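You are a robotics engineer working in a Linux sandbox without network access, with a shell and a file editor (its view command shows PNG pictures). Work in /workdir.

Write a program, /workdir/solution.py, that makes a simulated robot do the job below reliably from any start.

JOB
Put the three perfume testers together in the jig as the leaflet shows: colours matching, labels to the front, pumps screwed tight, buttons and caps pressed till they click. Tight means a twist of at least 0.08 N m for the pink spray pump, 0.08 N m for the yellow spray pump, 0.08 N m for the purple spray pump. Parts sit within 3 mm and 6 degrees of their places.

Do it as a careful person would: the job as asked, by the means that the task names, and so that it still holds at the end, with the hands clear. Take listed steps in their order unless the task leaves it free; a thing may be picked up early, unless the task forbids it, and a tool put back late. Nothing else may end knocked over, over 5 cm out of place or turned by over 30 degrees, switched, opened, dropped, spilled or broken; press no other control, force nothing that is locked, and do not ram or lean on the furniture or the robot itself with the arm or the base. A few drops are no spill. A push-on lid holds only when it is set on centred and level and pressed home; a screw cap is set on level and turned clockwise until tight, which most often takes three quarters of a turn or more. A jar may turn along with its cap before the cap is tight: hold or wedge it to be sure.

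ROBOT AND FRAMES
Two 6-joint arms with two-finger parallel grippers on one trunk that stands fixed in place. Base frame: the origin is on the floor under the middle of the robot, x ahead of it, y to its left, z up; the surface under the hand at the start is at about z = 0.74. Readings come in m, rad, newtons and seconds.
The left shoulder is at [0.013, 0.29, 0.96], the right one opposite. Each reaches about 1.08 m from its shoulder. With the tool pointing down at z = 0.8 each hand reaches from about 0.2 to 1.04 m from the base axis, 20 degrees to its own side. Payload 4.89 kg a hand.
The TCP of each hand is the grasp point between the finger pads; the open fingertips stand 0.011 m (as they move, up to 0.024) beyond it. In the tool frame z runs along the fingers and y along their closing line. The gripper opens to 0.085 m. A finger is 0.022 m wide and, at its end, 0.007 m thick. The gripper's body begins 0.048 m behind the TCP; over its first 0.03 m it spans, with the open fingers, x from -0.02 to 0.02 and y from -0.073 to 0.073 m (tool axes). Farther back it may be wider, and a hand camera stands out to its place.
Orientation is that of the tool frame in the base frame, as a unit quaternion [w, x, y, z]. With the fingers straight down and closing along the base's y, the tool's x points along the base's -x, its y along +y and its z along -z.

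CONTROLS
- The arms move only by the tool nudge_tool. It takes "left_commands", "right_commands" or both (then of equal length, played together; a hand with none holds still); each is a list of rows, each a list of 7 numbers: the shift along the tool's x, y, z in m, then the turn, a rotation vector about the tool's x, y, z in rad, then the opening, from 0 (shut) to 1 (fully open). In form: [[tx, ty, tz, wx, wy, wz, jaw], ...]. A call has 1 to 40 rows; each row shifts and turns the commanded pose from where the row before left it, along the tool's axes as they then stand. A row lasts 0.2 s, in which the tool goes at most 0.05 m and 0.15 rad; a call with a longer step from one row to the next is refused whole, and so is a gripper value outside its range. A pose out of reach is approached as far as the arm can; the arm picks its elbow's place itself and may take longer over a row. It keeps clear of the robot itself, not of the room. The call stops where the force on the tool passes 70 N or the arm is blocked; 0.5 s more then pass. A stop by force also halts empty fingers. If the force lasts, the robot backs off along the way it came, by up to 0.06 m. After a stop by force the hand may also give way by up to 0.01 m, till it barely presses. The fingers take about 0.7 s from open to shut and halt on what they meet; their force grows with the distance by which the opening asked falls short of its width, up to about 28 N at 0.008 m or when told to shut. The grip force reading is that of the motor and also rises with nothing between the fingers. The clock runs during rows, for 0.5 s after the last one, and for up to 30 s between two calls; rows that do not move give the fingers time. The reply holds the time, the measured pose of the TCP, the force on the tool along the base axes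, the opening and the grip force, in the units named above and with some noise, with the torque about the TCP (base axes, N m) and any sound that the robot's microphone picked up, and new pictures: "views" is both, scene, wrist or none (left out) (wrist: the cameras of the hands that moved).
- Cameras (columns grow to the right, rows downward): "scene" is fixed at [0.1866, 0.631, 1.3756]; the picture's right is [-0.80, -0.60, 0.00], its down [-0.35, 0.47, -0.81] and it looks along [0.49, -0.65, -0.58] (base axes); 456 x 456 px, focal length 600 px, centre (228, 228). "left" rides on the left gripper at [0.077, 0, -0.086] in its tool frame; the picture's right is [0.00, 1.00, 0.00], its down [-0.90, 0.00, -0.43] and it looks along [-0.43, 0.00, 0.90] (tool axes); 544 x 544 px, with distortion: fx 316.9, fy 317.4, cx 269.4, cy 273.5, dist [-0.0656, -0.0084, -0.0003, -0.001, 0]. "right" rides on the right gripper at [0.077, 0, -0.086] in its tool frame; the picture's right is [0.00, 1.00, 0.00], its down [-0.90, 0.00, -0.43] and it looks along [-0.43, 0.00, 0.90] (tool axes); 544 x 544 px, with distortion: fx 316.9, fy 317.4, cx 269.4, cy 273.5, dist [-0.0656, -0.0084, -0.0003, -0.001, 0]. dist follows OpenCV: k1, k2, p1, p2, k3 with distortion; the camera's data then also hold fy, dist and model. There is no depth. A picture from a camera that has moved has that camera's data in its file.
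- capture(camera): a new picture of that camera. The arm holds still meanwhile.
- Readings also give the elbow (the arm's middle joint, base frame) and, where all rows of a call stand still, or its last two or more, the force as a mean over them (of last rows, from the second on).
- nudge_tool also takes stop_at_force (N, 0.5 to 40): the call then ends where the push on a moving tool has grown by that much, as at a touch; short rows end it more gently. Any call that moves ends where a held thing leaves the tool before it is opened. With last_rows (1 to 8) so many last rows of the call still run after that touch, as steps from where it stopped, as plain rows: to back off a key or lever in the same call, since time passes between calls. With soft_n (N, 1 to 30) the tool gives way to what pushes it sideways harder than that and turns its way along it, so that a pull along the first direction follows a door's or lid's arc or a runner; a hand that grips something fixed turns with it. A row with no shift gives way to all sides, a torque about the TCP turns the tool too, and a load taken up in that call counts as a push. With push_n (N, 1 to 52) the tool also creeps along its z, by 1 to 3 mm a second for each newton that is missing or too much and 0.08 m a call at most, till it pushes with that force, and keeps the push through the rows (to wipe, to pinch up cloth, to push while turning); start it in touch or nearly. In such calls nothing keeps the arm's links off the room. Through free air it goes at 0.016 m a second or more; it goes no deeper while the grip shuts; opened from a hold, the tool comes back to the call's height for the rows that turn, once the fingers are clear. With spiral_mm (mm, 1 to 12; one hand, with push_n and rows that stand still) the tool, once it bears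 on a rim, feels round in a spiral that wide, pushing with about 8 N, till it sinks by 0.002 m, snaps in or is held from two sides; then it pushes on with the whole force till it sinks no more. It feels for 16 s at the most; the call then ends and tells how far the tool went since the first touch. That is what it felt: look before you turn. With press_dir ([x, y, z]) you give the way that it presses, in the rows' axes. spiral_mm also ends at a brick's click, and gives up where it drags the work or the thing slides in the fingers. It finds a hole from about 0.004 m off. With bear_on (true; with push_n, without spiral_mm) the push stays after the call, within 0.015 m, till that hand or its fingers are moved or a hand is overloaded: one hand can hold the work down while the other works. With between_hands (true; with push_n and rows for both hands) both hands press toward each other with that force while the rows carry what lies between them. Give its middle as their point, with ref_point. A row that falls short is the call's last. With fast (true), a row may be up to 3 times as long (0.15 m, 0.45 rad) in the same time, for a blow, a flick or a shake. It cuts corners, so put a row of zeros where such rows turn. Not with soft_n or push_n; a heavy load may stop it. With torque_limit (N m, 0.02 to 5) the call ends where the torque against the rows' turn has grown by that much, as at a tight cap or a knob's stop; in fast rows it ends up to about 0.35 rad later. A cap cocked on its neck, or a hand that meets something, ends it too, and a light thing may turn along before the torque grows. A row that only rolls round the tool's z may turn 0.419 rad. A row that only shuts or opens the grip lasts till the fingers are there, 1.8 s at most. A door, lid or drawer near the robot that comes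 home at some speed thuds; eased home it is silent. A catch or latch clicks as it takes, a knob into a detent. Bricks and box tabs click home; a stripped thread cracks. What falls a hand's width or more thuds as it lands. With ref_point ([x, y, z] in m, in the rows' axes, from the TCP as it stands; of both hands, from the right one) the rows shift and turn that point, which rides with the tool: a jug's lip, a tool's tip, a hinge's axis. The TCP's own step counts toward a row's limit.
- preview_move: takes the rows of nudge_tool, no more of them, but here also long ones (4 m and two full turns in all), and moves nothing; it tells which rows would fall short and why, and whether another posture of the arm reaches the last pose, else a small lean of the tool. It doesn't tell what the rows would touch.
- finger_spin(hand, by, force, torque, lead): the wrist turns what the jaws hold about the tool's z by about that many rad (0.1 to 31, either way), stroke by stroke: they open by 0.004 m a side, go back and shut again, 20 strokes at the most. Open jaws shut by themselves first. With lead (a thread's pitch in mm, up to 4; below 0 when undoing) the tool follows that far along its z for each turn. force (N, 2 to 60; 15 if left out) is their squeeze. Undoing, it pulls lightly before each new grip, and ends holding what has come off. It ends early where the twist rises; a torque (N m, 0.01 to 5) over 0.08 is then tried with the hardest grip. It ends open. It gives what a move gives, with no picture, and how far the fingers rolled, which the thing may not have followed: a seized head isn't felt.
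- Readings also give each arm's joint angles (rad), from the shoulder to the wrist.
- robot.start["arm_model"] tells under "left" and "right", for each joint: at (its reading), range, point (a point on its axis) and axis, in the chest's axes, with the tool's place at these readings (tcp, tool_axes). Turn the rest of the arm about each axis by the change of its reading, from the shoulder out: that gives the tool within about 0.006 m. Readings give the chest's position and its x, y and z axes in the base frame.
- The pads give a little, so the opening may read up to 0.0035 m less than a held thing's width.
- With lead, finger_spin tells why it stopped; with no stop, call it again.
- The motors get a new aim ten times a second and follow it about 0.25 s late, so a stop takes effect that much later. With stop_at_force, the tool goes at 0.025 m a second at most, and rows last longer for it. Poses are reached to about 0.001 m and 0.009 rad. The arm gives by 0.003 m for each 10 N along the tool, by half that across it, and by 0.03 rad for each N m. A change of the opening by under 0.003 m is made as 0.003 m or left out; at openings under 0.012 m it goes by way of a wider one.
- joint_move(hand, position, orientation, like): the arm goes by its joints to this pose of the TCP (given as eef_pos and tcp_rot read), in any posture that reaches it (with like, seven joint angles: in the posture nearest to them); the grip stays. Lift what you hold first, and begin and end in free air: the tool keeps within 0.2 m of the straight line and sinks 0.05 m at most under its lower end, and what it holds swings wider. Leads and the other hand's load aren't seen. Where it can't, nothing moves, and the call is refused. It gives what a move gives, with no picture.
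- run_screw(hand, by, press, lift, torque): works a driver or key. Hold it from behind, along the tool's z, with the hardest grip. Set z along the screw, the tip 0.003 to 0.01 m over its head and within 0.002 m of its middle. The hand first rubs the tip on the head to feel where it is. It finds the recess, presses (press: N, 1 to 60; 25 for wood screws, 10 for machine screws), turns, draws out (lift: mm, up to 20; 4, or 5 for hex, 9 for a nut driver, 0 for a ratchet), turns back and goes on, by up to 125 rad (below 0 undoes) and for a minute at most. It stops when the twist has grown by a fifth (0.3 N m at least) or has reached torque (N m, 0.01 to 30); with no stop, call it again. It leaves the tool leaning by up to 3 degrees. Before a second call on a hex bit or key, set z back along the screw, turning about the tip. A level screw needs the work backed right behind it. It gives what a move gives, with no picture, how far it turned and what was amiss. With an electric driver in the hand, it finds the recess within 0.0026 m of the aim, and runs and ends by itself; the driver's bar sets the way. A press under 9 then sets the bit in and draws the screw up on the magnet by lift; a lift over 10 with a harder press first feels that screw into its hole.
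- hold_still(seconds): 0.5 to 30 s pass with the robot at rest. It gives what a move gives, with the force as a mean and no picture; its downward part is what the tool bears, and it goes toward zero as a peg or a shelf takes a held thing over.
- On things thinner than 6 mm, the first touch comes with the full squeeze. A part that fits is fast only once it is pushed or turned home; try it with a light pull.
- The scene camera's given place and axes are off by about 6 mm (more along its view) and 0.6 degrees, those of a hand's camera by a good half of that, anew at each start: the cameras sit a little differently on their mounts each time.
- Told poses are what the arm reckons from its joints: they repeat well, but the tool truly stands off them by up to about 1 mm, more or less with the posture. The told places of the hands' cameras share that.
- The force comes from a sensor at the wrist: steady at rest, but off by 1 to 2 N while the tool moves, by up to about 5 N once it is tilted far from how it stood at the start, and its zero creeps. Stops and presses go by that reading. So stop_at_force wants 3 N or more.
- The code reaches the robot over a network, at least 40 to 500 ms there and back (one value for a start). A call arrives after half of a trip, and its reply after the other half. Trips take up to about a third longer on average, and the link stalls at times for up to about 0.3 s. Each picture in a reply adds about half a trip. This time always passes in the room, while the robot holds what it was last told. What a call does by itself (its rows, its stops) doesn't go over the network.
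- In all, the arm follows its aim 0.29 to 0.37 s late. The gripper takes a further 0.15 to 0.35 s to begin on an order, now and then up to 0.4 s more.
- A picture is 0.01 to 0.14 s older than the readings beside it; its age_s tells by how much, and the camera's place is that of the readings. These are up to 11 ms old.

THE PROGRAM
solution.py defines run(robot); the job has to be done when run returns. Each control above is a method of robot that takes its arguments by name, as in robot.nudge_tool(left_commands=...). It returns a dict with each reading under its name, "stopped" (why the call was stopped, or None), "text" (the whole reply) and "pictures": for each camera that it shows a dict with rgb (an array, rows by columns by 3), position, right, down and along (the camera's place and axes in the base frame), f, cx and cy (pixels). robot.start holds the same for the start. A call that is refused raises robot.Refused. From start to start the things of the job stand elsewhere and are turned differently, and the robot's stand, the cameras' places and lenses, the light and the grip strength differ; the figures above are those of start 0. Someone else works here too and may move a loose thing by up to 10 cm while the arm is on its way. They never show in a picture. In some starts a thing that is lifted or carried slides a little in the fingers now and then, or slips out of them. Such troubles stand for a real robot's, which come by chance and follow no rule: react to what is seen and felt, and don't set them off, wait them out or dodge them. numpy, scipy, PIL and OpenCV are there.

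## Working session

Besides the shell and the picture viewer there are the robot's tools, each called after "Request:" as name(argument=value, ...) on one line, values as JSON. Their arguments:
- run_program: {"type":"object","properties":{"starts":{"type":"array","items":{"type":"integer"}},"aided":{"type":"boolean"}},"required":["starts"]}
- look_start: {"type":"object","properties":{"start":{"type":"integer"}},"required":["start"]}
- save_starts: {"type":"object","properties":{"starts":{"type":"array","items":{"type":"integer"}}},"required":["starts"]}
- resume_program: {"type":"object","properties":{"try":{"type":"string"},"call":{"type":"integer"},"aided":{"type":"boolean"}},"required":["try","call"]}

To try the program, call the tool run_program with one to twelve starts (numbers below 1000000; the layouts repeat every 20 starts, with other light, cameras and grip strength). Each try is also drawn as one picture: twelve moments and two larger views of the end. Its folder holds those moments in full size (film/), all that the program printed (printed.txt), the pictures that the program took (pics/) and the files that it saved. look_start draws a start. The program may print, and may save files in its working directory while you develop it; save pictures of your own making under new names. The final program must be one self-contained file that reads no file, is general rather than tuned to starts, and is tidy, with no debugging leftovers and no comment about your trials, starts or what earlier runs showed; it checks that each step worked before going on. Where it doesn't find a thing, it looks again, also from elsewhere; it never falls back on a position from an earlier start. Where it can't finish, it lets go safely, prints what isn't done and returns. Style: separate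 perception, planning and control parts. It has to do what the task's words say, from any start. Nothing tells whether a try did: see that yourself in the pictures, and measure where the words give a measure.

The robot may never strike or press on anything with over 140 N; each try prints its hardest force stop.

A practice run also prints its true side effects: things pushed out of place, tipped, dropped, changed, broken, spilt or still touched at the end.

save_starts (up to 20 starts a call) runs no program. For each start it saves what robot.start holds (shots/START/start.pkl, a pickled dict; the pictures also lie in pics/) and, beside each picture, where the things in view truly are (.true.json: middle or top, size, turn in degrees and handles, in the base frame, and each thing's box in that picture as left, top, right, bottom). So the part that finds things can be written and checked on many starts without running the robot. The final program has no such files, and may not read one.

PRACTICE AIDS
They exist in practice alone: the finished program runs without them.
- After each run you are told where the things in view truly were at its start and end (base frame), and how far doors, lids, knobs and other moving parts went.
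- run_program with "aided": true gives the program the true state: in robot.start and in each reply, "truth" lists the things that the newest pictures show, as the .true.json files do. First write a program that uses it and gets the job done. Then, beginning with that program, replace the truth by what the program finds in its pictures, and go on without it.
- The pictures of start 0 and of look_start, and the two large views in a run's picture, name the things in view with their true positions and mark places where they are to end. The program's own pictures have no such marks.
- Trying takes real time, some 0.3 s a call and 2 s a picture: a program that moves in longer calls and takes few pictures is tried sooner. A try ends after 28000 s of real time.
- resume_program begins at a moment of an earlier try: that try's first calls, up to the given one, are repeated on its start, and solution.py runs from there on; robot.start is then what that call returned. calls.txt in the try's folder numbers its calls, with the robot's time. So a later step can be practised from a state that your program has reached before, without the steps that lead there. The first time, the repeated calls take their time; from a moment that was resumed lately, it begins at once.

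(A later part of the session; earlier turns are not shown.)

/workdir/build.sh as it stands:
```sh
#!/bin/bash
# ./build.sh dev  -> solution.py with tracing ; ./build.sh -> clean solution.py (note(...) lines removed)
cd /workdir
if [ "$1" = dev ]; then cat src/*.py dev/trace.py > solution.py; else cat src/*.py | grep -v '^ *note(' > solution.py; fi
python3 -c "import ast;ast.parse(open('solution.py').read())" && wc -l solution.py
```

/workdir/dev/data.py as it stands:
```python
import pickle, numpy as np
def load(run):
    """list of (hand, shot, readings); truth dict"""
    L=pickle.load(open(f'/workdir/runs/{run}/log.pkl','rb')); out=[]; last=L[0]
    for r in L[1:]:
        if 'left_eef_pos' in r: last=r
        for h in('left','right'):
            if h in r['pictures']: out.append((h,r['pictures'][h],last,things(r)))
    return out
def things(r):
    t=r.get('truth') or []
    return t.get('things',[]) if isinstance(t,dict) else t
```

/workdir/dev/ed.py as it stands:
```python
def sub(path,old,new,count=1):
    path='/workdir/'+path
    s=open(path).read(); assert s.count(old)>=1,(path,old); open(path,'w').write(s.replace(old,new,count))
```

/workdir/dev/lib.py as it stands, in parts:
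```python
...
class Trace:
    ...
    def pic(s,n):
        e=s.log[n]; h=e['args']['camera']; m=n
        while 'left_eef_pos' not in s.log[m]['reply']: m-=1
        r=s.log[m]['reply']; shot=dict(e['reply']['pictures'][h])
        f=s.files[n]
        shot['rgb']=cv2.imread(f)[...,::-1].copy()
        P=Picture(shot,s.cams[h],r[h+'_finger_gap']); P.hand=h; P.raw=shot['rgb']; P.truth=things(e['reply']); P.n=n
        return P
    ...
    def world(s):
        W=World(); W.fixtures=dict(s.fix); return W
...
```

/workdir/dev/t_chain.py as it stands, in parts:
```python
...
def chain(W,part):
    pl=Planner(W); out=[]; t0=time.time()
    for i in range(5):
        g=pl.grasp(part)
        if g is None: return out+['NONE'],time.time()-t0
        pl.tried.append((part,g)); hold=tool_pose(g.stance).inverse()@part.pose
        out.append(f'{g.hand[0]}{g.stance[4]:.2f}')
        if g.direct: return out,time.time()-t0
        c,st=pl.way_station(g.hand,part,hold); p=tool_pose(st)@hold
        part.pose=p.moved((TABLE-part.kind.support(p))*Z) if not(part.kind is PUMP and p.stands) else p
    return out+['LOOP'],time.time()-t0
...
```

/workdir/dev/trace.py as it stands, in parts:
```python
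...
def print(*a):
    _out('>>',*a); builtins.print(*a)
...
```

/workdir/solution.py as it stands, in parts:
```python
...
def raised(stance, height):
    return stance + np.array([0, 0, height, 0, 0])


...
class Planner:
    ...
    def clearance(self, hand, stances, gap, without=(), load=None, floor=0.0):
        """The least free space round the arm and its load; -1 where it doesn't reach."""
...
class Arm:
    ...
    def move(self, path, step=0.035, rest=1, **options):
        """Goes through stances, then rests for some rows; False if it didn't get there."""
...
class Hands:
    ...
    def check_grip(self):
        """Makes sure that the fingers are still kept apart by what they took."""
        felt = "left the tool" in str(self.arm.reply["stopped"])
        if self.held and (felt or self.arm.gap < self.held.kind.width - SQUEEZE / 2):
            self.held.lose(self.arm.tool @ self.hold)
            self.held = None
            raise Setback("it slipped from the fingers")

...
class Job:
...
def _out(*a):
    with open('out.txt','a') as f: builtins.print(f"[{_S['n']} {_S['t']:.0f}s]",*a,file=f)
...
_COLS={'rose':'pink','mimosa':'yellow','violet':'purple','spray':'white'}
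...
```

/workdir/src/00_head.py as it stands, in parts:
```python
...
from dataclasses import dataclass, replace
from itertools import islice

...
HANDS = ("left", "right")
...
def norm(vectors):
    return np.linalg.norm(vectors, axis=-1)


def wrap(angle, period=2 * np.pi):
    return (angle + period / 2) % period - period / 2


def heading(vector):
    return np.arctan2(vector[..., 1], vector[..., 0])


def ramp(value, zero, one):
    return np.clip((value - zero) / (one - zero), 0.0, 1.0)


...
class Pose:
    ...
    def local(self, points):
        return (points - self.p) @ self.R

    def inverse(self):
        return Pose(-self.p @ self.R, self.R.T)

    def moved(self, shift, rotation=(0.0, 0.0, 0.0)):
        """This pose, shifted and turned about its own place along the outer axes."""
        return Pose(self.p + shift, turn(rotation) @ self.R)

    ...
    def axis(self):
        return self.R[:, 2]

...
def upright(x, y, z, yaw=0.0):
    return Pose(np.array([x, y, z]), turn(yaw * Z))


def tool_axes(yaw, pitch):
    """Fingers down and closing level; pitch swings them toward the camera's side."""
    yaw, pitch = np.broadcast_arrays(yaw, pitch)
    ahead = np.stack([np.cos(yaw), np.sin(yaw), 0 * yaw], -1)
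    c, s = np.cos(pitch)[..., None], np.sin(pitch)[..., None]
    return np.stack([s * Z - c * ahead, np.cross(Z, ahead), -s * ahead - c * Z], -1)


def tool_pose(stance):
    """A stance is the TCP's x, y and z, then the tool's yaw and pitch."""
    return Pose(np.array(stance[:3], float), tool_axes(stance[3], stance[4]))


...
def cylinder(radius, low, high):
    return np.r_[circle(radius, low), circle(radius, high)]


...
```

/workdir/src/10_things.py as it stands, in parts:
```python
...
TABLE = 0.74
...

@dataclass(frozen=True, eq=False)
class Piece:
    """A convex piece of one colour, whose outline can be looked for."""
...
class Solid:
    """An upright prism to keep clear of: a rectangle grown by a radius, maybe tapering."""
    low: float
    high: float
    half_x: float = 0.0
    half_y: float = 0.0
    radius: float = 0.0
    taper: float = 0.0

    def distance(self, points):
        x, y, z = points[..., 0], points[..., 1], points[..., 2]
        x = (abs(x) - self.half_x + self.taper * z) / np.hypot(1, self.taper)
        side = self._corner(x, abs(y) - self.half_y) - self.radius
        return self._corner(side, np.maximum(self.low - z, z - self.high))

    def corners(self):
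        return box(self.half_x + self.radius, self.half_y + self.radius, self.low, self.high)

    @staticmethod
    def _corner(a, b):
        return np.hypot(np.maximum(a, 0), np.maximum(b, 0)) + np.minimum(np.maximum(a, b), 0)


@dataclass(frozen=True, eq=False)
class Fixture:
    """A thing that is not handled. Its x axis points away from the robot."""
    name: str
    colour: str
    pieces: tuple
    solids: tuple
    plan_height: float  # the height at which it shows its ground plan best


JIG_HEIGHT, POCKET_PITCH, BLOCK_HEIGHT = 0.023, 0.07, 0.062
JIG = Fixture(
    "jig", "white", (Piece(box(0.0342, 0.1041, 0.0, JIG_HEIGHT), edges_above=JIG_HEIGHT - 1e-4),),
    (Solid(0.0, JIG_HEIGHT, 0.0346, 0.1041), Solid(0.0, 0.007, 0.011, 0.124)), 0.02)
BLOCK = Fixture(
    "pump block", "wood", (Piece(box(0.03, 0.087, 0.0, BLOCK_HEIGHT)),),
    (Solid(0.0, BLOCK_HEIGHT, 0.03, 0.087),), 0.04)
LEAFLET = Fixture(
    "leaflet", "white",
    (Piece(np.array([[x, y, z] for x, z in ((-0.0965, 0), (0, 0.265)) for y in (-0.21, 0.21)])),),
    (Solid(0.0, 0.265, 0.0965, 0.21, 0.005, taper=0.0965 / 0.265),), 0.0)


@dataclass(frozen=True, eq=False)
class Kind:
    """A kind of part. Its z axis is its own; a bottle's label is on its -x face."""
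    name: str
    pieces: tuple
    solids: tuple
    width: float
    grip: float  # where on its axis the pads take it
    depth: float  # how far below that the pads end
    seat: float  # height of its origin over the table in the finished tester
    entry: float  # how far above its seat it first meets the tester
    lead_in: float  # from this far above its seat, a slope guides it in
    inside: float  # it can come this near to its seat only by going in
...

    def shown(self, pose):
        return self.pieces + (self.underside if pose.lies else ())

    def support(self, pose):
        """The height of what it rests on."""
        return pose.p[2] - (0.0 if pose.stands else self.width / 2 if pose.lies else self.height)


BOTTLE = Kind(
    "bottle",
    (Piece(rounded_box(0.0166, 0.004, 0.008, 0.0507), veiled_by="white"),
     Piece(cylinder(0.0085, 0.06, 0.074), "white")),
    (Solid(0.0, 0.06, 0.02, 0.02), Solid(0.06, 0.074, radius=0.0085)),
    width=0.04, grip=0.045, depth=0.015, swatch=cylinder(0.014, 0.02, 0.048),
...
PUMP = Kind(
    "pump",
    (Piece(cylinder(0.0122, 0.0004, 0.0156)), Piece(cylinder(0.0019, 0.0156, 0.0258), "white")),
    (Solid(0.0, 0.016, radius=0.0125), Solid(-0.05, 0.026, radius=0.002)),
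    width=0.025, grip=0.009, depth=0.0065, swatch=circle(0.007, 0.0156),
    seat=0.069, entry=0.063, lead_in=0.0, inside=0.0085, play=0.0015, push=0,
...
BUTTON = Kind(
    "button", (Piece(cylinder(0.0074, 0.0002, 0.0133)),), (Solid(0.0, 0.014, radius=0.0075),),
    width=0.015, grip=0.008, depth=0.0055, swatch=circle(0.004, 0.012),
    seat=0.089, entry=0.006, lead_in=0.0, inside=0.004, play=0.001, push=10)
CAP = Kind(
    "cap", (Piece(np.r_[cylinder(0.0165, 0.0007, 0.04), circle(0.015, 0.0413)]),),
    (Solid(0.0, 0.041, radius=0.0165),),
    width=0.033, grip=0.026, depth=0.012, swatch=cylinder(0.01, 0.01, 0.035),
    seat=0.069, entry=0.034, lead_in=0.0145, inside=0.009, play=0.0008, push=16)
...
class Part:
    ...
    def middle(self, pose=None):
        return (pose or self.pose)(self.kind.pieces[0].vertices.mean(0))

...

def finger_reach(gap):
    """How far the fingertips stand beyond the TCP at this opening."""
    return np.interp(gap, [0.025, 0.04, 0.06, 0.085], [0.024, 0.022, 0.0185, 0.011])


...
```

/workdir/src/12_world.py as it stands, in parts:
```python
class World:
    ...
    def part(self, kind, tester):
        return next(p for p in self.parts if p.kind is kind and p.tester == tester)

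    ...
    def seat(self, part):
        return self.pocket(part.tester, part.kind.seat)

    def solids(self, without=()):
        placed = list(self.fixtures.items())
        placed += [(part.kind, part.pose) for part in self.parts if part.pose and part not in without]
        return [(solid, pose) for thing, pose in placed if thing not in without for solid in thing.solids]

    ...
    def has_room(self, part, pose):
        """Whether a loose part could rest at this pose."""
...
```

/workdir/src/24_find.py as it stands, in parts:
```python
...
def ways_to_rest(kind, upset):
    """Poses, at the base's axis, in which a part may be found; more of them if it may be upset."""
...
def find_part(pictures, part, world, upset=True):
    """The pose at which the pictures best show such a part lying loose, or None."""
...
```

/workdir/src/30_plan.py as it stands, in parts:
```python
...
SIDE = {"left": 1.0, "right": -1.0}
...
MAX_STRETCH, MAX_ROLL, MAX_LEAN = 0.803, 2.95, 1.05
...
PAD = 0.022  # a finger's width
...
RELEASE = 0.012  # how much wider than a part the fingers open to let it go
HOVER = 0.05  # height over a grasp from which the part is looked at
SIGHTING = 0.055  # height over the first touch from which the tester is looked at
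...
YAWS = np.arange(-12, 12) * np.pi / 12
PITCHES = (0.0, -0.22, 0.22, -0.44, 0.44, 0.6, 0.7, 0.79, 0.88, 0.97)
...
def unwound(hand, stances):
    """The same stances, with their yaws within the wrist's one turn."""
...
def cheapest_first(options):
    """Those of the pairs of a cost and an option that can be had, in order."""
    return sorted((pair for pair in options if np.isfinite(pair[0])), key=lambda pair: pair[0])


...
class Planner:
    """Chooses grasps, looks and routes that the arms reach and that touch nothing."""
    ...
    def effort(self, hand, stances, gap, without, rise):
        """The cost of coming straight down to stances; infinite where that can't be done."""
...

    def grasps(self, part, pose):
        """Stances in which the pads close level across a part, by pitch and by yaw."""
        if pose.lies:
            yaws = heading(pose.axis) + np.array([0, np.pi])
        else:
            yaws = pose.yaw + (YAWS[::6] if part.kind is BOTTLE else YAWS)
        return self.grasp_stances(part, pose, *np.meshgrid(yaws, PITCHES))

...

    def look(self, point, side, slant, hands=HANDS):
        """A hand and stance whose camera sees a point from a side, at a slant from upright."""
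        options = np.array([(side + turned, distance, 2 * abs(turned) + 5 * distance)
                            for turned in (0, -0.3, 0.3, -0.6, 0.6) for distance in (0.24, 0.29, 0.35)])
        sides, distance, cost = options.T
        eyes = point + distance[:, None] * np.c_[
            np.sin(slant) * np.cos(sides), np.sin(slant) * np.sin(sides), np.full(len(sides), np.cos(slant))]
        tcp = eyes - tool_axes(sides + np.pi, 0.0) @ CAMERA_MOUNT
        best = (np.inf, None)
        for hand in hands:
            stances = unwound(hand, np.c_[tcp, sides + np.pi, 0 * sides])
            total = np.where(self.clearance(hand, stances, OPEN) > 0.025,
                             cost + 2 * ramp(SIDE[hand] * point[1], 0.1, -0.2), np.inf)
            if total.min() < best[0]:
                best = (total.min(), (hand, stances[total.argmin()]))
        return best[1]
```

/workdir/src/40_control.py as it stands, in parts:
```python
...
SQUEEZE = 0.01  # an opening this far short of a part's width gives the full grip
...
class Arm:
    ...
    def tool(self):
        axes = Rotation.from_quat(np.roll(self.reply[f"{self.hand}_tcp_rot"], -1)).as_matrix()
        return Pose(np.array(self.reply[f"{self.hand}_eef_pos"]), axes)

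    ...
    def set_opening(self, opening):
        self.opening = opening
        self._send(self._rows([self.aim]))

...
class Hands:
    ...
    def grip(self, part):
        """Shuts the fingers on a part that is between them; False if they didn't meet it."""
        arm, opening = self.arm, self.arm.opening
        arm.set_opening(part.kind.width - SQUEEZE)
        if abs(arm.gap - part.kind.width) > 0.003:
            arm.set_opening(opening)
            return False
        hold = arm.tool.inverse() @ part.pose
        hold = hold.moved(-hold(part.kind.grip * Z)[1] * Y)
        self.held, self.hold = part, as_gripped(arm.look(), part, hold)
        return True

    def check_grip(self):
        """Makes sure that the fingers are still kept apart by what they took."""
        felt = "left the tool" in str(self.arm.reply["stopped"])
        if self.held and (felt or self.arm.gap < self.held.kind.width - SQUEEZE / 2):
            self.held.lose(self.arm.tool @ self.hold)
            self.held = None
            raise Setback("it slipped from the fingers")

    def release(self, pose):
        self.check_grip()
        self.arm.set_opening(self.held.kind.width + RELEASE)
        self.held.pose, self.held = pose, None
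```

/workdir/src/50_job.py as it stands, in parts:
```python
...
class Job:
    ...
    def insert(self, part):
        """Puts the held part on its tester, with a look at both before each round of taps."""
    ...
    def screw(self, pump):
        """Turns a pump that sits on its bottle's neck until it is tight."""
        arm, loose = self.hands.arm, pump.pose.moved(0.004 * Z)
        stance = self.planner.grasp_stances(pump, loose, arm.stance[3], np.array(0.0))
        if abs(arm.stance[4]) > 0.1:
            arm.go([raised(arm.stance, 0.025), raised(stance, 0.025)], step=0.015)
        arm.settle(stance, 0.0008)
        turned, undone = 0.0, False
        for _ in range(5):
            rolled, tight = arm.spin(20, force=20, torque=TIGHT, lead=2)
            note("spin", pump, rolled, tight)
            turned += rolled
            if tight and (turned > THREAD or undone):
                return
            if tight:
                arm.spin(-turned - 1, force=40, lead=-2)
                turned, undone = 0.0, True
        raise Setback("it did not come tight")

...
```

```bash
cd /workdir && cat > /tmp/e.py <<'E'
import sys; sys.path.insert(0,'dev')
from ed import sub
sub('src/10_things.py','''    def shown(self, pose):''','''    def span(self, hold):
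        """How far apart the pads are that hold it so."""
        return self.height if by_ends(hold) else self.width

    def shown(self, pose):''')
sub('src/10_things.py','''def finger_reach(gap):''','''def by_ends(hold):
    """Whether a part with this pose in the tool's frame has its ends between the pads."""
    return abs(hold.axis[1]) > 0.7


def finger_reach(gap):''')
sub('src/00_head.py','''def tool_pose(stance):''','''def pitch_for(up):
    """The tool's pitch at which a direction in its frame points up."""
    return np.arctan2(up[0], -up[2])


def tool_pose(stance):''')
s=open('src/30_plan.py').read(); i=s.index('    def grasps(self'); j=s.index('    def look(self')
s=s[:i]+'''    @staticmethod
    def side_stances(part, pose, yaw, pitch):
        """Stances that put the pads' ends, or their leading corners, deep round a part."""
        kind = part.kind
        corner = PAD / 2 * np.clip(pitch / 0.7, -1, 1)
        along, depth = np.full(np.shape(pitch), kind.grip), kind.depth
        if pose.lies:  # when it is stood up, the pads' other corners mustn't reach far below it
            along, depth = np.maximum(along, 2 * abs(corner) * np.cos(pitch) - 0.003), 0.012
        grip = pose(along[..., None] * Z)
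        dip = (PAD / 2 - abs(corner)) * abs(np.sin(pitch))
        depth = np.minimum(depth, grip[..., 2] - kind.support(pose) - 0.0025 - dip)
        axes = tool_axes(yaw, pitch)
        pad_end = finger_reach(kind.width) * axes[..., 2] - corner[..., None] * axes[..., 0]
        return np.concatenate([grip - depth[..., None] * Z - pad_end, np.stack([yaw, pitch], -1)], -1)

    @staticmethod
    def end_stances(part, pose, yaw, pitch):
        """Stances that put the pads on the ends of a lying part, above its stem or neck."""
        kind = part.kind
        aside = 0.006 * np.sign(pitch)  # the fingers keep off what they lean away from
        dip = (PAD / 2 + abs(aside)) * abs(np.sin(pitch))
        stem = kind.solids[1].radius + 0.002 if kind.solids[1:] else -0.005
        above = np.maximum(stem, dip + 0.0025 - kind.width / 2)
        axes = tool_axes(yaw, pitch)
        pad_end = finger_reach(kind.height) * axes[..., 2] + aside[..., None] * axes[..., 0]
        grip = pose(kind.height / 2 * Z) + above[..., None] * Z
        return np.concatenate([grip - pad_end, np.stack([yaw, pitch], -1)], -1)

    def grasps(self, part, pose):
        """Sets of stances that take a part, by hold and by yaw, each with its span and a cost."""
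        kind = part.kind
        if pose.stands and kind is not BOTTLE or not pose.stands and not pose.lies:
            yield self.side_stances(part, pose, *np.meshgrid(YAWS, PITCHES)), kind.width, 0.0
            return
        yaws = heading(pose.axis) + YAWS[::12] if pose.lies else pose.yaw + YAWS[::6]
        yield self.side_stances(part, pose, *np.meshgrid(yaws, PITCHES)).reshape(-1, 1, 5), kind.width, 0.0
        if pose.lies:
            stances = self.end_stances(part, pose, *np.meshgrid(yaws + np.pi / 2, PITCHES[:5]))
            yield stances.reshape(-1, 1, 5), kind.height, 4.0

    @staticmethod
    def stances_for(hand, hold, place, yaws, pitch):
        """Stances that put a held part's origin at a place."""
        yaws = np.atleast_1d(yaws)
        tcp = place - tool_axes(yaws, pitch) @ hold.p
        return unwound(hand, np.c_[tcp, yaws, np.full(len(yaws), wrap(pitch))])

    def seatings(self, hand, part, hold, seat, yaws):
        """Stances that put a held part at a seat; a bottle's label leaves only one."""
        if part.kind is BOTTLE:
            yaws = seat.yaw + heading(hold.R[1]) - np.pi / 2
        return self.stances_for(hand, hold, seat.p, yaws, pitch_for(hold.axis))

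    def fitting(self, hand, part, hold):
        """The cost and stance of the best way to put a held part on its tester."""
        if by_ends(hold):
            return np.inf, None
        stances = self.seatings(hand, part, hold, self.world.seat(part), YAWS)
        tester = [p for p in self.world.parts if p is part or (p.fitted and p.tester == part.tester)]
        cost = self.effort(hand, stances, part.kind.width + RELEASE, tester, part.kind.entry + SIGHTING)
        return cost.min(), stances[cost.argmin()]

    @staticmethod
    def standing_up(hand, part, hold):
        """What it costs to stand a held part up somewhere on the table."""
        lean = abs(pitch_for(hold.axis))
        return (4 + lean if lean < MAX_LEAN and not by_ends(hold) else np.inf), None

    def dislike(self, part, hand, stances):
        """What speaks against grasps: the other hand's side, and earlier attempts like them."""
        cost = ramp(SIDE[hand] * stances[..., 1], 0.15, -0.15)
        for other, grasp in self.tried:
            if other is part and grasp.hand == hand:
                apart = stances - grasp.stance
                cost += (norm(apart[..., 3:]) < 0.4) * (0.7 + (norm(apart[..., :3]) < 0.03))
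        return cost

    def pickings(self, part, pose):
        """The best grasp for each way to hold a part, with its cost, the cheapest first."""
        on_block = part.kind.support(pose) > TABLE + BLOCK_HEIGHT / 2
        without, options = (part, BLOCK) if on_block else (part,), []
        for (stances, span, extra), hand in product(self.grasps(part, pose), HANDS):
            stances, openings = unwound(hand, stances), span + np.array([0.02, 0.009])
            costs = np.stack([self.effort(hand, stances, opening, without, HOVER) + narrow
                              for narrow, opening in enumerate(openings)], -1)
            for alike, cost in zip(stances, costs + extra + self.dislike(part, hand, stances)[..., None]):
                yaw, narrow = np.unravel_index(cost.argmin(), cost.shape)
                options.append((cost.min(), Grasp(hand, alike[yaw], openings[narrow])))
        return cheapest_first(options)

    def best_grasp(self, part, pose, onward, limit=np.inf):
        """The cost and grasp of the cheapest way to pick a part up and go onward with it."""
        best = None
        for cost, grasp in self.pickings(part, pose):
            if cost >= limit:
                break
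            cost += onward(grasp.hand, part, tool_pose(grasp.stance).inverse() @ pose)[0]
            if cost < limit:
                limit, best = cost, grasp
        return limit, best

    def rests(self, hand, part, hold):
        """Costs and stances of setting a held part down: the best for each way up and yaw."""
        kind, near, span, options = part.kind, part.pose.p, part.kind.span(hold), []
        spots = np.stack(np.mgrid[0.46:0.8:0.06, -0.36:0.43:0.06, TABLE:TABLE:1j], -1).reshape(-1, 3)
        room = self.world.distance(spots + 0.015 * Z, (part,))
        costs = norm(spots - near) + norm(spots - (0.6, 0.2 * SIDE[hand], TABLE)) + ramp(room, 0.11, 0.05)
        spots = spots[np.argsort(costs)[:6]]
        lying, pitch = spots + kind.width / 2 * Z, pitch_for(hold.axis)
        if by_ends(hold):  # each way is places for its origin, the tool's pitch, and what that costs
            ways = [(lying, pitch_for(hold.R @ part.pose.R[2]), 2.0)]
        else:
            ways = [(spots, pitch, 0.0)] if kind is not PUMP else []
            if kind is PUMP and part.pose.stands:  # it stands only in the hole that it came from
                ways.append(([near], pitch, 0.0))
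            if kind is not BOTTLE or part.pose.lies:
                ways += [(lying, pitch + lean, 2.0) for lean in (-np.pi / 2, np.pi / 2)]
            if kind in (BUTTON, CAP):
                ways.append((spots + kind.height * Z, pitch + np.pi, 3.0))
        for places, pitch, extra in ways:
            stances = np.stack([self.stances_for(hand, hold, p, YAWS[::2], pitch) for p in places], 1)
            tips = finger_reach(span) * np.cos(pitch) + PAD / 2 * abs(np.sin(pitch))
            stances[..., 2] = np.maximum(stances[..., 2], TABLE + 0.002 + tips)
            costs = self.effort(hand, stances, span + RELEASE, (part,), HOVER)
            pointing_away = tool_axes(stances[..., 3], pitch)[..., 0, :] @ hold.axis  # eases the next grasp
            costs += extra - pointing_away + norm(stances[..., :3] - near)
            options += [(cost.min(), alike[cost.argmin()]) for alike, cost in zip(stances, costs)]
        return cheapest_first(options)

    def way_station(self, hand, part, hold):
        """The cost and stance of setting a held part down, if possible where it can go on from."""
        rests = self.rests(hand, part, hold)
        for cost, stance in rests[:12]:
            pose = tool_pose(stance) @ hold
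            onward, grasp = self.best_grasp(part, pose, self.fitting if can_go_on(part, pose) else self.standing_up)
            if grasp:
                return cost + onward, stance
        return (rests[0][0] + 15, rests[0][1]) if rests else (np.inf, None)

    def grasp(self, part):
        """A grasp that takes a part to its tester, or else to a better place on the table."""
        cost, direct = np.inf, None
        if can_go_on(part, part.pose):
            cost, direct = self.best_grasp(part, part.pose, self.fitting)
        _, detour = self.best_grasp(part, part.pose, self.way_station, cost - 2)
        return replace(detour, direct=False) if detour else direct

    def adjusted(self, grasp, part):
        """The stance of the same grasp, on the part as it has now been seen."""
        yaw, pitch = grasp.stance[3:]
        if part.pose.lies or part.kind is BOTTLE:
            yaw += wrap((heading(part.pose.axis) if part.pose.lies else part.pose.yaw) - yaw, np.pi / 2)
        hold = tool_pose(grasp.stance).inverse() @ part.pose
        return (self.end_stances if by_ends(hold) else self.side_stances)(part, part.pose, yaw, pitch)

'''+s[j:]
open('src/30_plan.py','w').write(s)
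sub('src/30_plan.py','''@dataclass
class Grasp:''','''def can_go_on(part, pose):
    """Whether a part may go to its tester from a pose; a bottle's label is read upright."""
    return pose.stands or pose.lies and part.kind is not BOTTLE


@dataclass
class Grasp:''')
sub('src/00_head.py',"import islice","import islice, product")
sub('src/50_job.py',"planner.grasp_stances","planner.side_stances")
sub('src/40_control.py','''        arm, opening = self.arm, self.arm.opening
        arm.set_opening(part.kind.width - SQUEEZE)
        if abs(arm.gap - part.kind.width) > 0.003:
            arm.set_opening(opening)
            return False
        hold = arm.tool.inverse() @ part.pose
        hold = hold.moved(-hold(part.kind.grip * Z)[1] * Y)
''','''        arm, kind, opening = self.arm, part.kind, self.arm.opening
        span = kind.span(arm.tool.inverse() @ part.pose)
        arm.set_opening(span - SQUEEZE)
        if abs(arm.gap - span) > 0.003:
            arm.set_opening(opening)
            return False
        hold = arm.tool.inverse() @ part.pose
        hold = hold.moved(-hold((kind.height / 2 if by_ends(hold) else kind.grip) * Z)[1] * Y)
''')
sub('src/40_control.py',"self.arm.gap < self.held.kind.width - SQUEEZE / 2","self.arm.gap < self.held.kind.span(self.hold) - SQUEEZE / 2")
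sub('src/40_control.py',"self.arm.set_opening(self.held.kind.width + RELEASE)","self.arm.set_opening(self.held.kind.span(self.hold) + RELEASE)")
sub('dev/t_chain.py',"out.append(f'{g.hand[0]}{g.stance[4]:.2f}')","out.append(f'{g.hand[0]}{g.stance[4]:.2f}'+'E'*bool(by_ends(hold)))")
E
python3 /tmp/e.py; grep -n "grasp_stances\|direct_grasp" src/* dev/*.py; (timeout 560 python3 -u dev/t_chain.py 1 014_start21 014_start22 014_start23 014_start24 > /tmp/c1.txt 2>&1 &  timeout 560 python3 -u dev/t_chain.py 2 014_start25 014_start26 014_start27 014_start28 > /tmp/c2.txt 2>&1; wait); cat /tmp/c1.txt /tmp/c2.txt
```

```text
014_start21 pump of the purple tester lying [ 0.84 -0.23  0.75] 2.6 near 0.01 ['NONE'] 0.0
014_start21 pump of the purple tester lying [ 0.84 -0.25  0.75] -1.9 near 0.013 ['NONE'] 0.0
014_start21 cap of the purple tester home [0.83 0.01 0.76] ['l0.22', 'l0.60'] 3.2
014_start22 bottle of the pink tester lying [1.01 0.28 0.76] 0.4 near 0.068 ['NONE'] 0.0
014_start23 cap of the purple tester home [0.71 0.26 0.76] ['l0.00', 'l0.79'] 1.8
('bottle', 'home') {1: 12} cpu max 0.0 mean 0.0
('bottle', 'lying') {2: 15, 3: 8, 'NONE': 1} cpu max 2.9 mean 1.0
('pump', 'home') {1: 12} cpu max 0.1 mean 0.1
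('pump', 'lying') {2: 14, 1: 8, 'NONE': 2} cpu max 1.5 mean 0.6
('button', 'home') {1: 12} cpu max 0.2 mean 0.1
('button', 'lying') {1: 9, 2: 3} cpu max 2.8 mean 1.0
('button', 'inverted') {2: 12} cpu max 24.4 mean 14.7
('cap', 'home') {1: 10, 2: 2} cpu max 3.2 mean 0.6
('cap', 'lying') {1: 8, 2: 4} cpu max 1.9 mean 0.9
('cap', 'inverted') {2: 12} cpu max 15.9 mean 12.3
014_start26 bottle of the pink tester lying [0.82 0.23 0.76] -2.0 near 0.032 ['l0.00', 'l0.00', 'l0.70', 'l0.00'] 1.8
014_start27 bottle of the purple tester lying [ 0.67 -0.1   0.76] 1.7 near 0.005 ['NONE'] 0.0
('bottle', 'home') {1: 12} cpu max 0.1 mean 0.0
('bottle', 'lying') {3: 8, 2: 14, 4: 1, 'NONE': 1} cpu max 4.2 mean 1.5
('pump', 'home') {1: 12} cpu max 0.2 mean 0.1
('pump', 'lying') {2: 14, 1: 10} cpu max 7.3 mean 1.2
('button', 'home') {1: 12} cpu max 0.5 mean 0.2
('button', 'lying') {1: 9, 2: 3} cpu max 4.8 mean 1.3
('button', 'inverted') {2: 12} cpu max 22.1 mean 15.5
('cap', 'home') {1: 12} cpu max 0.8 mean 0.4
('cap', 'lying') {2: 1, 1: 11} cpu max 1.1 mean 0.8
('cap', 'inverted') {2: 12} cpu max 21.1 mean 13.6
```

```bash
cd /workdir && cat > dev/t_hem.py <<'E'
exec(open('dev/lib.py').read())
import time,collections
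rng=np.random.default_rng(int(sys.argv[1])); C=collections.defaultdict(collections.Counter)
for run in sys.argv[2:]:
    T=Trace(run); W=T.world(); sv=[T.pic(n) for n in T.shots[:8]]
    for p in W.parts: p.pose=find_part(sv,p,W,False)
    pl=Planner(W)
    for part in W.parts:
        home=part.pose
        if home:
          for k in range(12):
            ways=[w for w in ways_to_rest(part.kind,True) if w.lies and w.p[2]<0.78]
            for _ in range(999):
                w=ways[rng.integers(len(ways))].moved(0*Z,rng.uniform(0,6.28)*Z); a=rng.uniform()**2
                part.pose=w.moved(np.r_[((1-a)*home.p+a*W.seat(part).p)[:2]+rng.normal(0,0.04,2),0]); pts=part.pose(np.concatenate([cylinder(s.radius or 0.02,s.low,s.high) for s in part.kind.solids]))
                if W.has_room(part,part.pose) and W.distance(pts,(part,)).min()>0.0005: break
            o=pl.pickings(part,part.pose); e=[bool(by_ends(tool_pose(g.stance).inverse()@part.pose)) for _,g in o]
            r='none' if not o else 'ends' if all(e) else 'side'; C[part.kind.name][r]+=1
            if r=='none':
                th=list(W.fixtures.items())+[(p.kind,p.pose) for p in W.parts if p.pose and p is not part]
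                d=sorted((min(s.distance(q.local(pts)).min() for s in t.solids),t.name) for t,q in th)[:2]
                print(run,part,part.pose.p.round(3),'hd',round(heading(part.pose.axis),1),[(round(a*1000),b) for a,b in d],'block',W.fixtures[BLOCK].local(part.middle())[:2].round(3),round(wrap(heading(part.pose.axis)-W.fixtures[BLOCK].yaw),1))
        part.pose=W.seat(part); part.fitted=True
print({k:dict(v) for k,v in C.items()})
E
(timeout 560 python3 -u dev/t_hem.py 1 014_start21 014_start22 014_start23 014_start24 > /tmp/c1.txt 2>&1 &  timeout 560 python3 -u dev/t_hem.py 2 014_start25 014_start26 014_start27 014_start28 > /tmp/c2.txt 2>&1; wait); cat /tmp/c1.txt /tmp/c2.txt
```

```text
014_start22 bottle of the pink tester [0.985 0.203 0.76 ] hd 1.1 [(4, 'leaflet'), (190, 'bottle')] block [0.248 0.484] 1.0
014_start22 pump of the pink tester [0.707 0.015 0.752] hd 2.3 [(2, 'jig'), (17, 'bottle')] block [-0.066  0.303] 2.2
014_start22 pump of the pink tester [ 0.696 -0.091  0.752] hd 0.4 [(3, 'jig'), (19, 'bottle')] block [-0.074  0.194] 0.3
014_start22 pump of the pink tester [ 0.849 -0.253  0.752] hd 3.1 [(1, 'pump block'), (16, 'leaflet')] block [0.049 0.018] 3.0
014_start22 pump of the yellow tester [ 0.86  -0.322  0.752] hd 2.2 [(12, 'pump block'), (72, 'leaflet')] block [ 0.057 -0.046] 2.1
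014_start22 button of the yellow tester [ 0.756 -0.276  0.747] hd 2.8 [(5, 'pump block'), (102, 'leaflet')] block [-0.045  0.005] 2.7
014_start23 button of the pink tester [0.545 0.021 0.747] hd -0.7 [(5, 'jig'), (19, 'bottle')] block [-0.159  0.152] -0.6
014_start23 button of the pink tester [0.543 0.128 0.747] hd 0.4 [(7, 'jig'), (22, 'bottle')] block [-0.18   0.265] 0.6
014_start23 button of the yellow tester [0.549 0.025 0.747] hd 1.0 [(2, 'jig'), (17, 'bottle')] block [-0.158  0.167] 1.2
014_start23 button of the yellow tester [0.653 0.06  0.747] hd -2.9 [(3, 'jig'), (21, 'bottle')] block [-0.071  0.211] -2.7
014_start24 pump of the yellow tester [ 0.912 -0.223  0.752] hd -1.3 [(3, 'pump block'), (33, 'pump')] block [0.046 0.04 ] -1.4
{'bottle': {'side': 127, 'ends': 16, 'none': 1}, 'pump': {'ends': 43, 'side': 96, 'none': 5}, 'button': {'side': 128, 'ends': 11, 'none': 5}, 'cap': {'side': 135, 'ends': 9}}
014_start25 pump of the pink tester [0.769 0.016 0.752] hd -0.9 [(4, 'jig'), (8, 'pump block')] block [-0.014  0.112] -1.0
014_start25 pump of the pink tester [0.761 0.035 0.752] hd -2.6 [(3, 'jig'), (19, 'bottle')] block [-0.031  0.136] -2.7
014_start25 pump of the yellow tester [ 0.734 -0.06   0.752] hd -1.7 [(3, 'jig'), (18, 'bottle')] block [-0.062  0.039] -1.8
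014_start25 pump of the yellow tester [ 0.736 -0.07   0.752] hd 0.4 [(4, 'pump block'), (5, 'jig')] block [-0.051  0.039] 0.3
014_start25 button of the yellow tester [ 0.645 -0.013  0.747] hd 0.6 [(5, 'jig'), (19, 'bottle')] block [-0.139  0.106] 0.5
014_start25 button of the yellow tester [ 0.744 -0.053  0.747] hd -0.3 [(4, 'pump block'), (8, 'jig')] block [-0.044  0.051] -0.4
014_start26 pump of the purple tester [ 0.625 -0.223  0.752] hd -0.3 [(3, 'jig'), (17, 'bottle')] block [-0.072  0.091] 0.0
014_start26 button of the pink tester [ 0.549 -0.118  0.747] hd -0.8 [(2, 'jig'), (17, 'bottle')] block [-0.179  0.165] -0.5
014_start26 button of the purple tester [ 0.64  -0.178  0.747] hd 0.6 [(1, 'jig'), (16, 'bottle')] block [-0.075  0.144] 0.9
014_start27 pump of the pink tester [ 0.618 -0.228  0.752] hd -0.6 [(2, 'button'), (9, 'pump block')] block [-0.055 -0.038] -0.6
014_start27 pump of the purple tester [ 0.682 -0.079  0.752] hd -1.3 [(4, 'pump block'), (29, 'jig')] block [0.005 0.109] -1.3
014_start27 button of the pink tester [ 0.719 -0.181  0.747] hd 0.1 [(9, 'pump block'), (76, 'leaflet')] block [0.046 0.014] 0.1
014_start27 button of the yellow tester [ 0.614 -0.083  0.747] hd -3.1 [(2, 'jig'), (35, 'bottle')] block [-0.072  0.111] -3.1
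014_start27 button of the purple tester [ 0.545 -0.019  0.747] hd 0.6 [(5, 'jig'), (20, 'bottle')] block [-0.129  0.179] 0.6
014_start27 cap of the purple tester [0.681 0.053 0.756] hd -2.7 [(2, 'jig'), (17, 'bottle')] block [-0.023  0.236] -2.7
014_start28 pump of the pink tester [ 0.642 -0.057  0.752] hd 0.3 [(3, 'jig'), (7, 'pump block')] block [-0.049  0.096] -0.0
014_start28 button of the yellow tester [ 0.556 -0.051  0.747] hd 2.6 [(4, 'jig'), (20, 'bottle')] block [-0.143  0.13 ] 2.3
014_start28 button of the purple tester [ 0.667 -0.034  0.747] hd 0.2 [(16, 'pump block'), (32, 'jig')] block [-0.02   0.111] -0.1
{'bottle': {'side': 136, 'ends': 8}, 'pump': {'ends': 63, 'side': 73, 'none': 8}, 'button': {'side': 121, 'ends': 14, 'none': 9}, 'cap': {'side': 137, 'ends': 6, 'none': 1}}
```

```bash
cd /workdir && grep -H "left the tool\|slipped\|True$" runs/01[0124]_start*/out.txt | grep -v "grasp\|push\|spin\|label\|touch" | cut -c1-230
```

```text
runs/011_start1/out.txt:[58 109s]    ! nudge_tool stopped in row 5 (left hand): the held thing left the tool; the commanded pose is now the measured one
runs/011_start1/out.txt:[64 119s] >> Stopping: it slipped from the fingers
runs/011_start2/out.txt:[269 556s]    ! nudge_tool stopped in row 5 (left hand): the held thing left the tool; the commanded pose is now the measured one
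runs/011_start2/out.txt:[275 563s] >> Stopping: it slipped from the fingers
runs/011_start4/out.txt:[101 183s]    ! nudge_tool stopped in row 5 (right hand): the held thing left the tool; the commanded pose is now the measured one
runs/011_start4/out.txt:[107 192s] >> Stopping: it slipped from the fingers
runs/012_start0/out.txt:[233 497s] held purple button [[ 0.1 -0.5 26.2] 8.3 err [-0.2  0.1  1.2] tilt 9/0] True
runs/012_start1/out.txt:[339 689s] held purple cap [[18.   0.5 30.1] -53.9 err [ 0.6  1.4 -1.6] tilt 88/90 dyaw -89] True
runs/012_start13/out.txt:[83 189s]    ! nudge_tool stopped in row 6 (left hand): the held thing left the tool; the commanded pose is now the measured one
runs/012_start13/out.txt:[83 189s] >> bottle of the yellow tester: stopped in row 6 (left hand): the held thing left the tool; the commanded pose is now the measured one
runs/012_start13/out.txt:[83 189s] >>   it slipped from the fingers
runs/012_start13/out.txt:[210 414s] held yellow bottle [[ 6.1  0.4 49.8] -9.7 err [-0.2  0.9  0.5] tilt 9/10 dyaw 0] True
runs/012_start13/out.txt:[212 418s] held yellow bottle [[ 6.2  0.5 52.2] -9.8 err [-0.9  0.2  0.4] tilt 0/1 dyaw 1] True
runs/012_start14/out.txt:[266 620s] held pink cap [[16.8  0.  33.8] -46.9 err [-0.5  0.5 -1.6] tilt 92/90 dyaw 123] True
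runs/012_start14/out.txt:[293 670s] held yellow cap [[16.5 -0.3 36.4] -45.8 err [ 0.   0.6 -2.6] tilt 91/90 dyaw -90] True
runs/012_start15/out.txt:[221 508s] >> button of the yellow tester: stopped in row 5 (right hand): the held thing left the tool; the commanded pose is now the measured one
runs/012_start15/out.txt:[221 508s] >>   it slipped from the fingers
runs/012_start15/out.txt:[256 561s] held yellow button [[-0.7 -0.  25.3] 6.5 err [-0.1  0.3  1.3] tilt 7/91 dyaw 91] True
runs/012_start15/out.txt:[364 695s] held yellow button [[-3.1  0.1 26.8] 26.3 err [-1.   0.4 -2.2] tilt 20/88 dyaw 92] True
runs/012_start15/out.txt:[384 724s] held yellow button [[ 4.7 -0.8 25.6] -43.1 err [ 0.2 -1.6 -1.9] tilt 43/89 dyaw 179] True
runs/012_start15/out.txt:[386 727s] held yellow button [[ 3.5 -0.7 25.1] -35.1 err [ 0.5 -1.3  0.7] tilt 8/89 dyaw 1] True
runs/012_start15/out.txt:[388 729s] held yellow button [[ 0.8 -0.9 23.6] -17.7 err [-0.3 -0.6  2.8] tilt 17/89 dyaw -1] True
runs/012_start15/out.txt:[390 730s] held yellow button [[ 2.6 -0.5 25.3] -27.3 err [ 1.  -1.4  0.5] tilt 9/89 dyaw 176] True
runs/012_start15/out.txt:[404 747s] held yellow button [[ 0.2 -0.9 26.1] -9.5 err [ 0.7 -1.4  0.5] tilt 18/89 dyaw -1] True
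runs/012_start15/out.txt:[406 749s] held yellow button [[ 3.9 -0.7 26.9] -43.6 err [ 2.3 -1.4 -2.4] tilt 34/89 dyaw 179] True
runs/012_start15/out.txt:[457 811s] held yellow button [[ 2.8 -0.1 26.2] -35.9 err [ 1.8 -0.3  0.2] tilt 8/90 dyaw 3] True
runs/012_start15/out.txt:[459 812s] held yellow button [[ 2.  -0.3 22.2] -36.9 err [ 0.7 -0.1  3.4] tilt 2/89 dyaw 177] True
runs/012_start15/out.txt:[461 814s] held yellow button [[ 0.1 -0.2 24.1] -19.9 err [ 1.1 -0.6  3.1] tilt 17/90 dyaw 1] True
runs/012_start15/out.txt:[546 919s] held yellow button [[ 3.  -0.4 26.5] -45.5 err [ 2.1 -1.5 -1.7] tilt 26/90 dyaw 179] True
runs/012_start15/out.txt:[548 924s] held yellow button [[ 4.8 -0.4 26.7] -62.0 err [-0.9  0.  -5.8] tilt 107/90 dyaw 180] True
runs/012_start15/out.txt:[550 928s] held yellow button [[ 3.6 -0.5 29.7] -57.4 err [-0.3 -0.5 -8.3] tilt 86/90 dyaw 180] True
runs/012_start15/out.txt:[576 966s] held yellow button [[-3.9 -0.4 26. ] 26.9 err [ 0.3 -0.6 -1.3] tilt 27/90 dyaw 179] True
runs/012_start15/out.txt:[685 1101s] held yellow button [[-5.2  0.3 28.4] 31.2 err [-0.3  0.8 -2.7] tilt 4/90 dyaw 177] True
runs/012_start19/out.txt:[64 137s]    ! nudge_tool stopped in row 5 (left hand): the held thing left the tool; the commanded pose is now the measured one
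runs/012_start19/out.txt:[64 137s] >> bottle of the pink tester: stopped in row 5 (left hand): the held thing left the tool; the commanded pose is now the measured one
runs/012_start19/out.txt:[64 137s] >>   it slipped from the fingers
runs/012_start2/out.txt:[121 215s] held purple bottle [[-1.6 -0.1 55.6] 0.1 err [ 0.5  1.6 -0.9] tilt 0/0 dyaw -0] True
runs/012_start4/out.txt:[58 118s]    ! nudge_tool stopped in row 6 (left hand): the held thing left the tool; the commanded pose is now the measured one
runs/012_start4/out.txt:[58 118s] >> bottle of the pink tester: stopped in row 6 (left hand): the held thing left the tool; the commanded pose is now the measured one
runs/012_start4/out.txt:[58 118s] >>   it slipped from the fingers
runs/012_start5/out.txt:[228 510s] held yellow button [[ 3.1 -0.5 21. ] -5.4 err [-2.  -0.5  5. ] tilt 6/1] True
runs/012_start5/out.txt:[230 513s] held yellow button [[ 0.7 -0.4 24.9] 0.2 err [-0.4 -0.7  0.8] tilt 6/5] True
runs/012_start5/out.txt:[301 602s] held yellow cap [[16.3 -0.  35. ] -45.7 err [-0.5 -0.4 -2.4] tilt 91/90 dyaw 90] True
runs/012_start5/out.txt:[328 644s] held purple cap [[15.6 -0.2 35.4] -45.2 err [-1.  -0.3 -2.6] tilt 90/90 dyaw 78] True
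runs/014_start23/out.txt:[308 681s] held purple button [[ 0.7 -0.3 25.6] 6.6 err [-0.6 -1.7  1. ] tilt 7/0] True
runs/014_start28/out.txt:[376 707s] held yellow cap [[16.6 -0.1 30.9] -49.4 err [-1.5  0.1 -0.9] tilt 1/0] True
```

```bash
cd /workdir && cat > dev/x_slip.py <<'E'

# deliberate drops, to practise the recovery
_pick=Job.pick; _R={}
def _pick_drop(self,part,grasp):
    rng=_R.setdefault('rng',np.random.default_rng(int(abs(self.hands.arm.reply['left_eef_pos'][0])*1e5)))
    _pick(self,part,grasp)
    if part in _R or rng.uniform()>_SHARE[part.kind.name]: _R[part]=1; return
    _R[part]=1; hands=self.hands; arm=hands.arm; span=part.kind.span(hands.hold)
    a=rng.uniform(0,6.28); d=rng.choice([0.004,0.012,0.025]); st=arm.stance+[d*np.cos(a),d*np.sin(a),0.003,0,0]
    if self.planner.clearance(arm.hand,st[None],span+0.02,(part,))[0]<0.005: st=raised(arm.stance,0.003); d=0.004
    arm.opening=span+0.012; arm.move(st,step=d/5+1e-4,rest=2); arm.set_opening(span-SQUEEZE)
    arm.look(); T=[t for t in _S['truth'] if t['name'].endswith(part.kind.name) and _COLS.get(t['name'].split()[0],t['name'].split()[0])==part.colour]
    _out('DROPPED',part,d,[(t['centre'],t['tilt'],t['yaw']) for t in T if norm((np.array(t['centre'])-arm.tool.p)[:2])<0.12])
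    hands.check_grip()
Job.pick=_pick_drop
_SHARE={'bottle':0.6,'pump':0.7,'button':0.6,'cap':0.5}
E
./build.sh dev; cat dev/x_slip.py >> solution.py
```

```text
1789 solution.py
```

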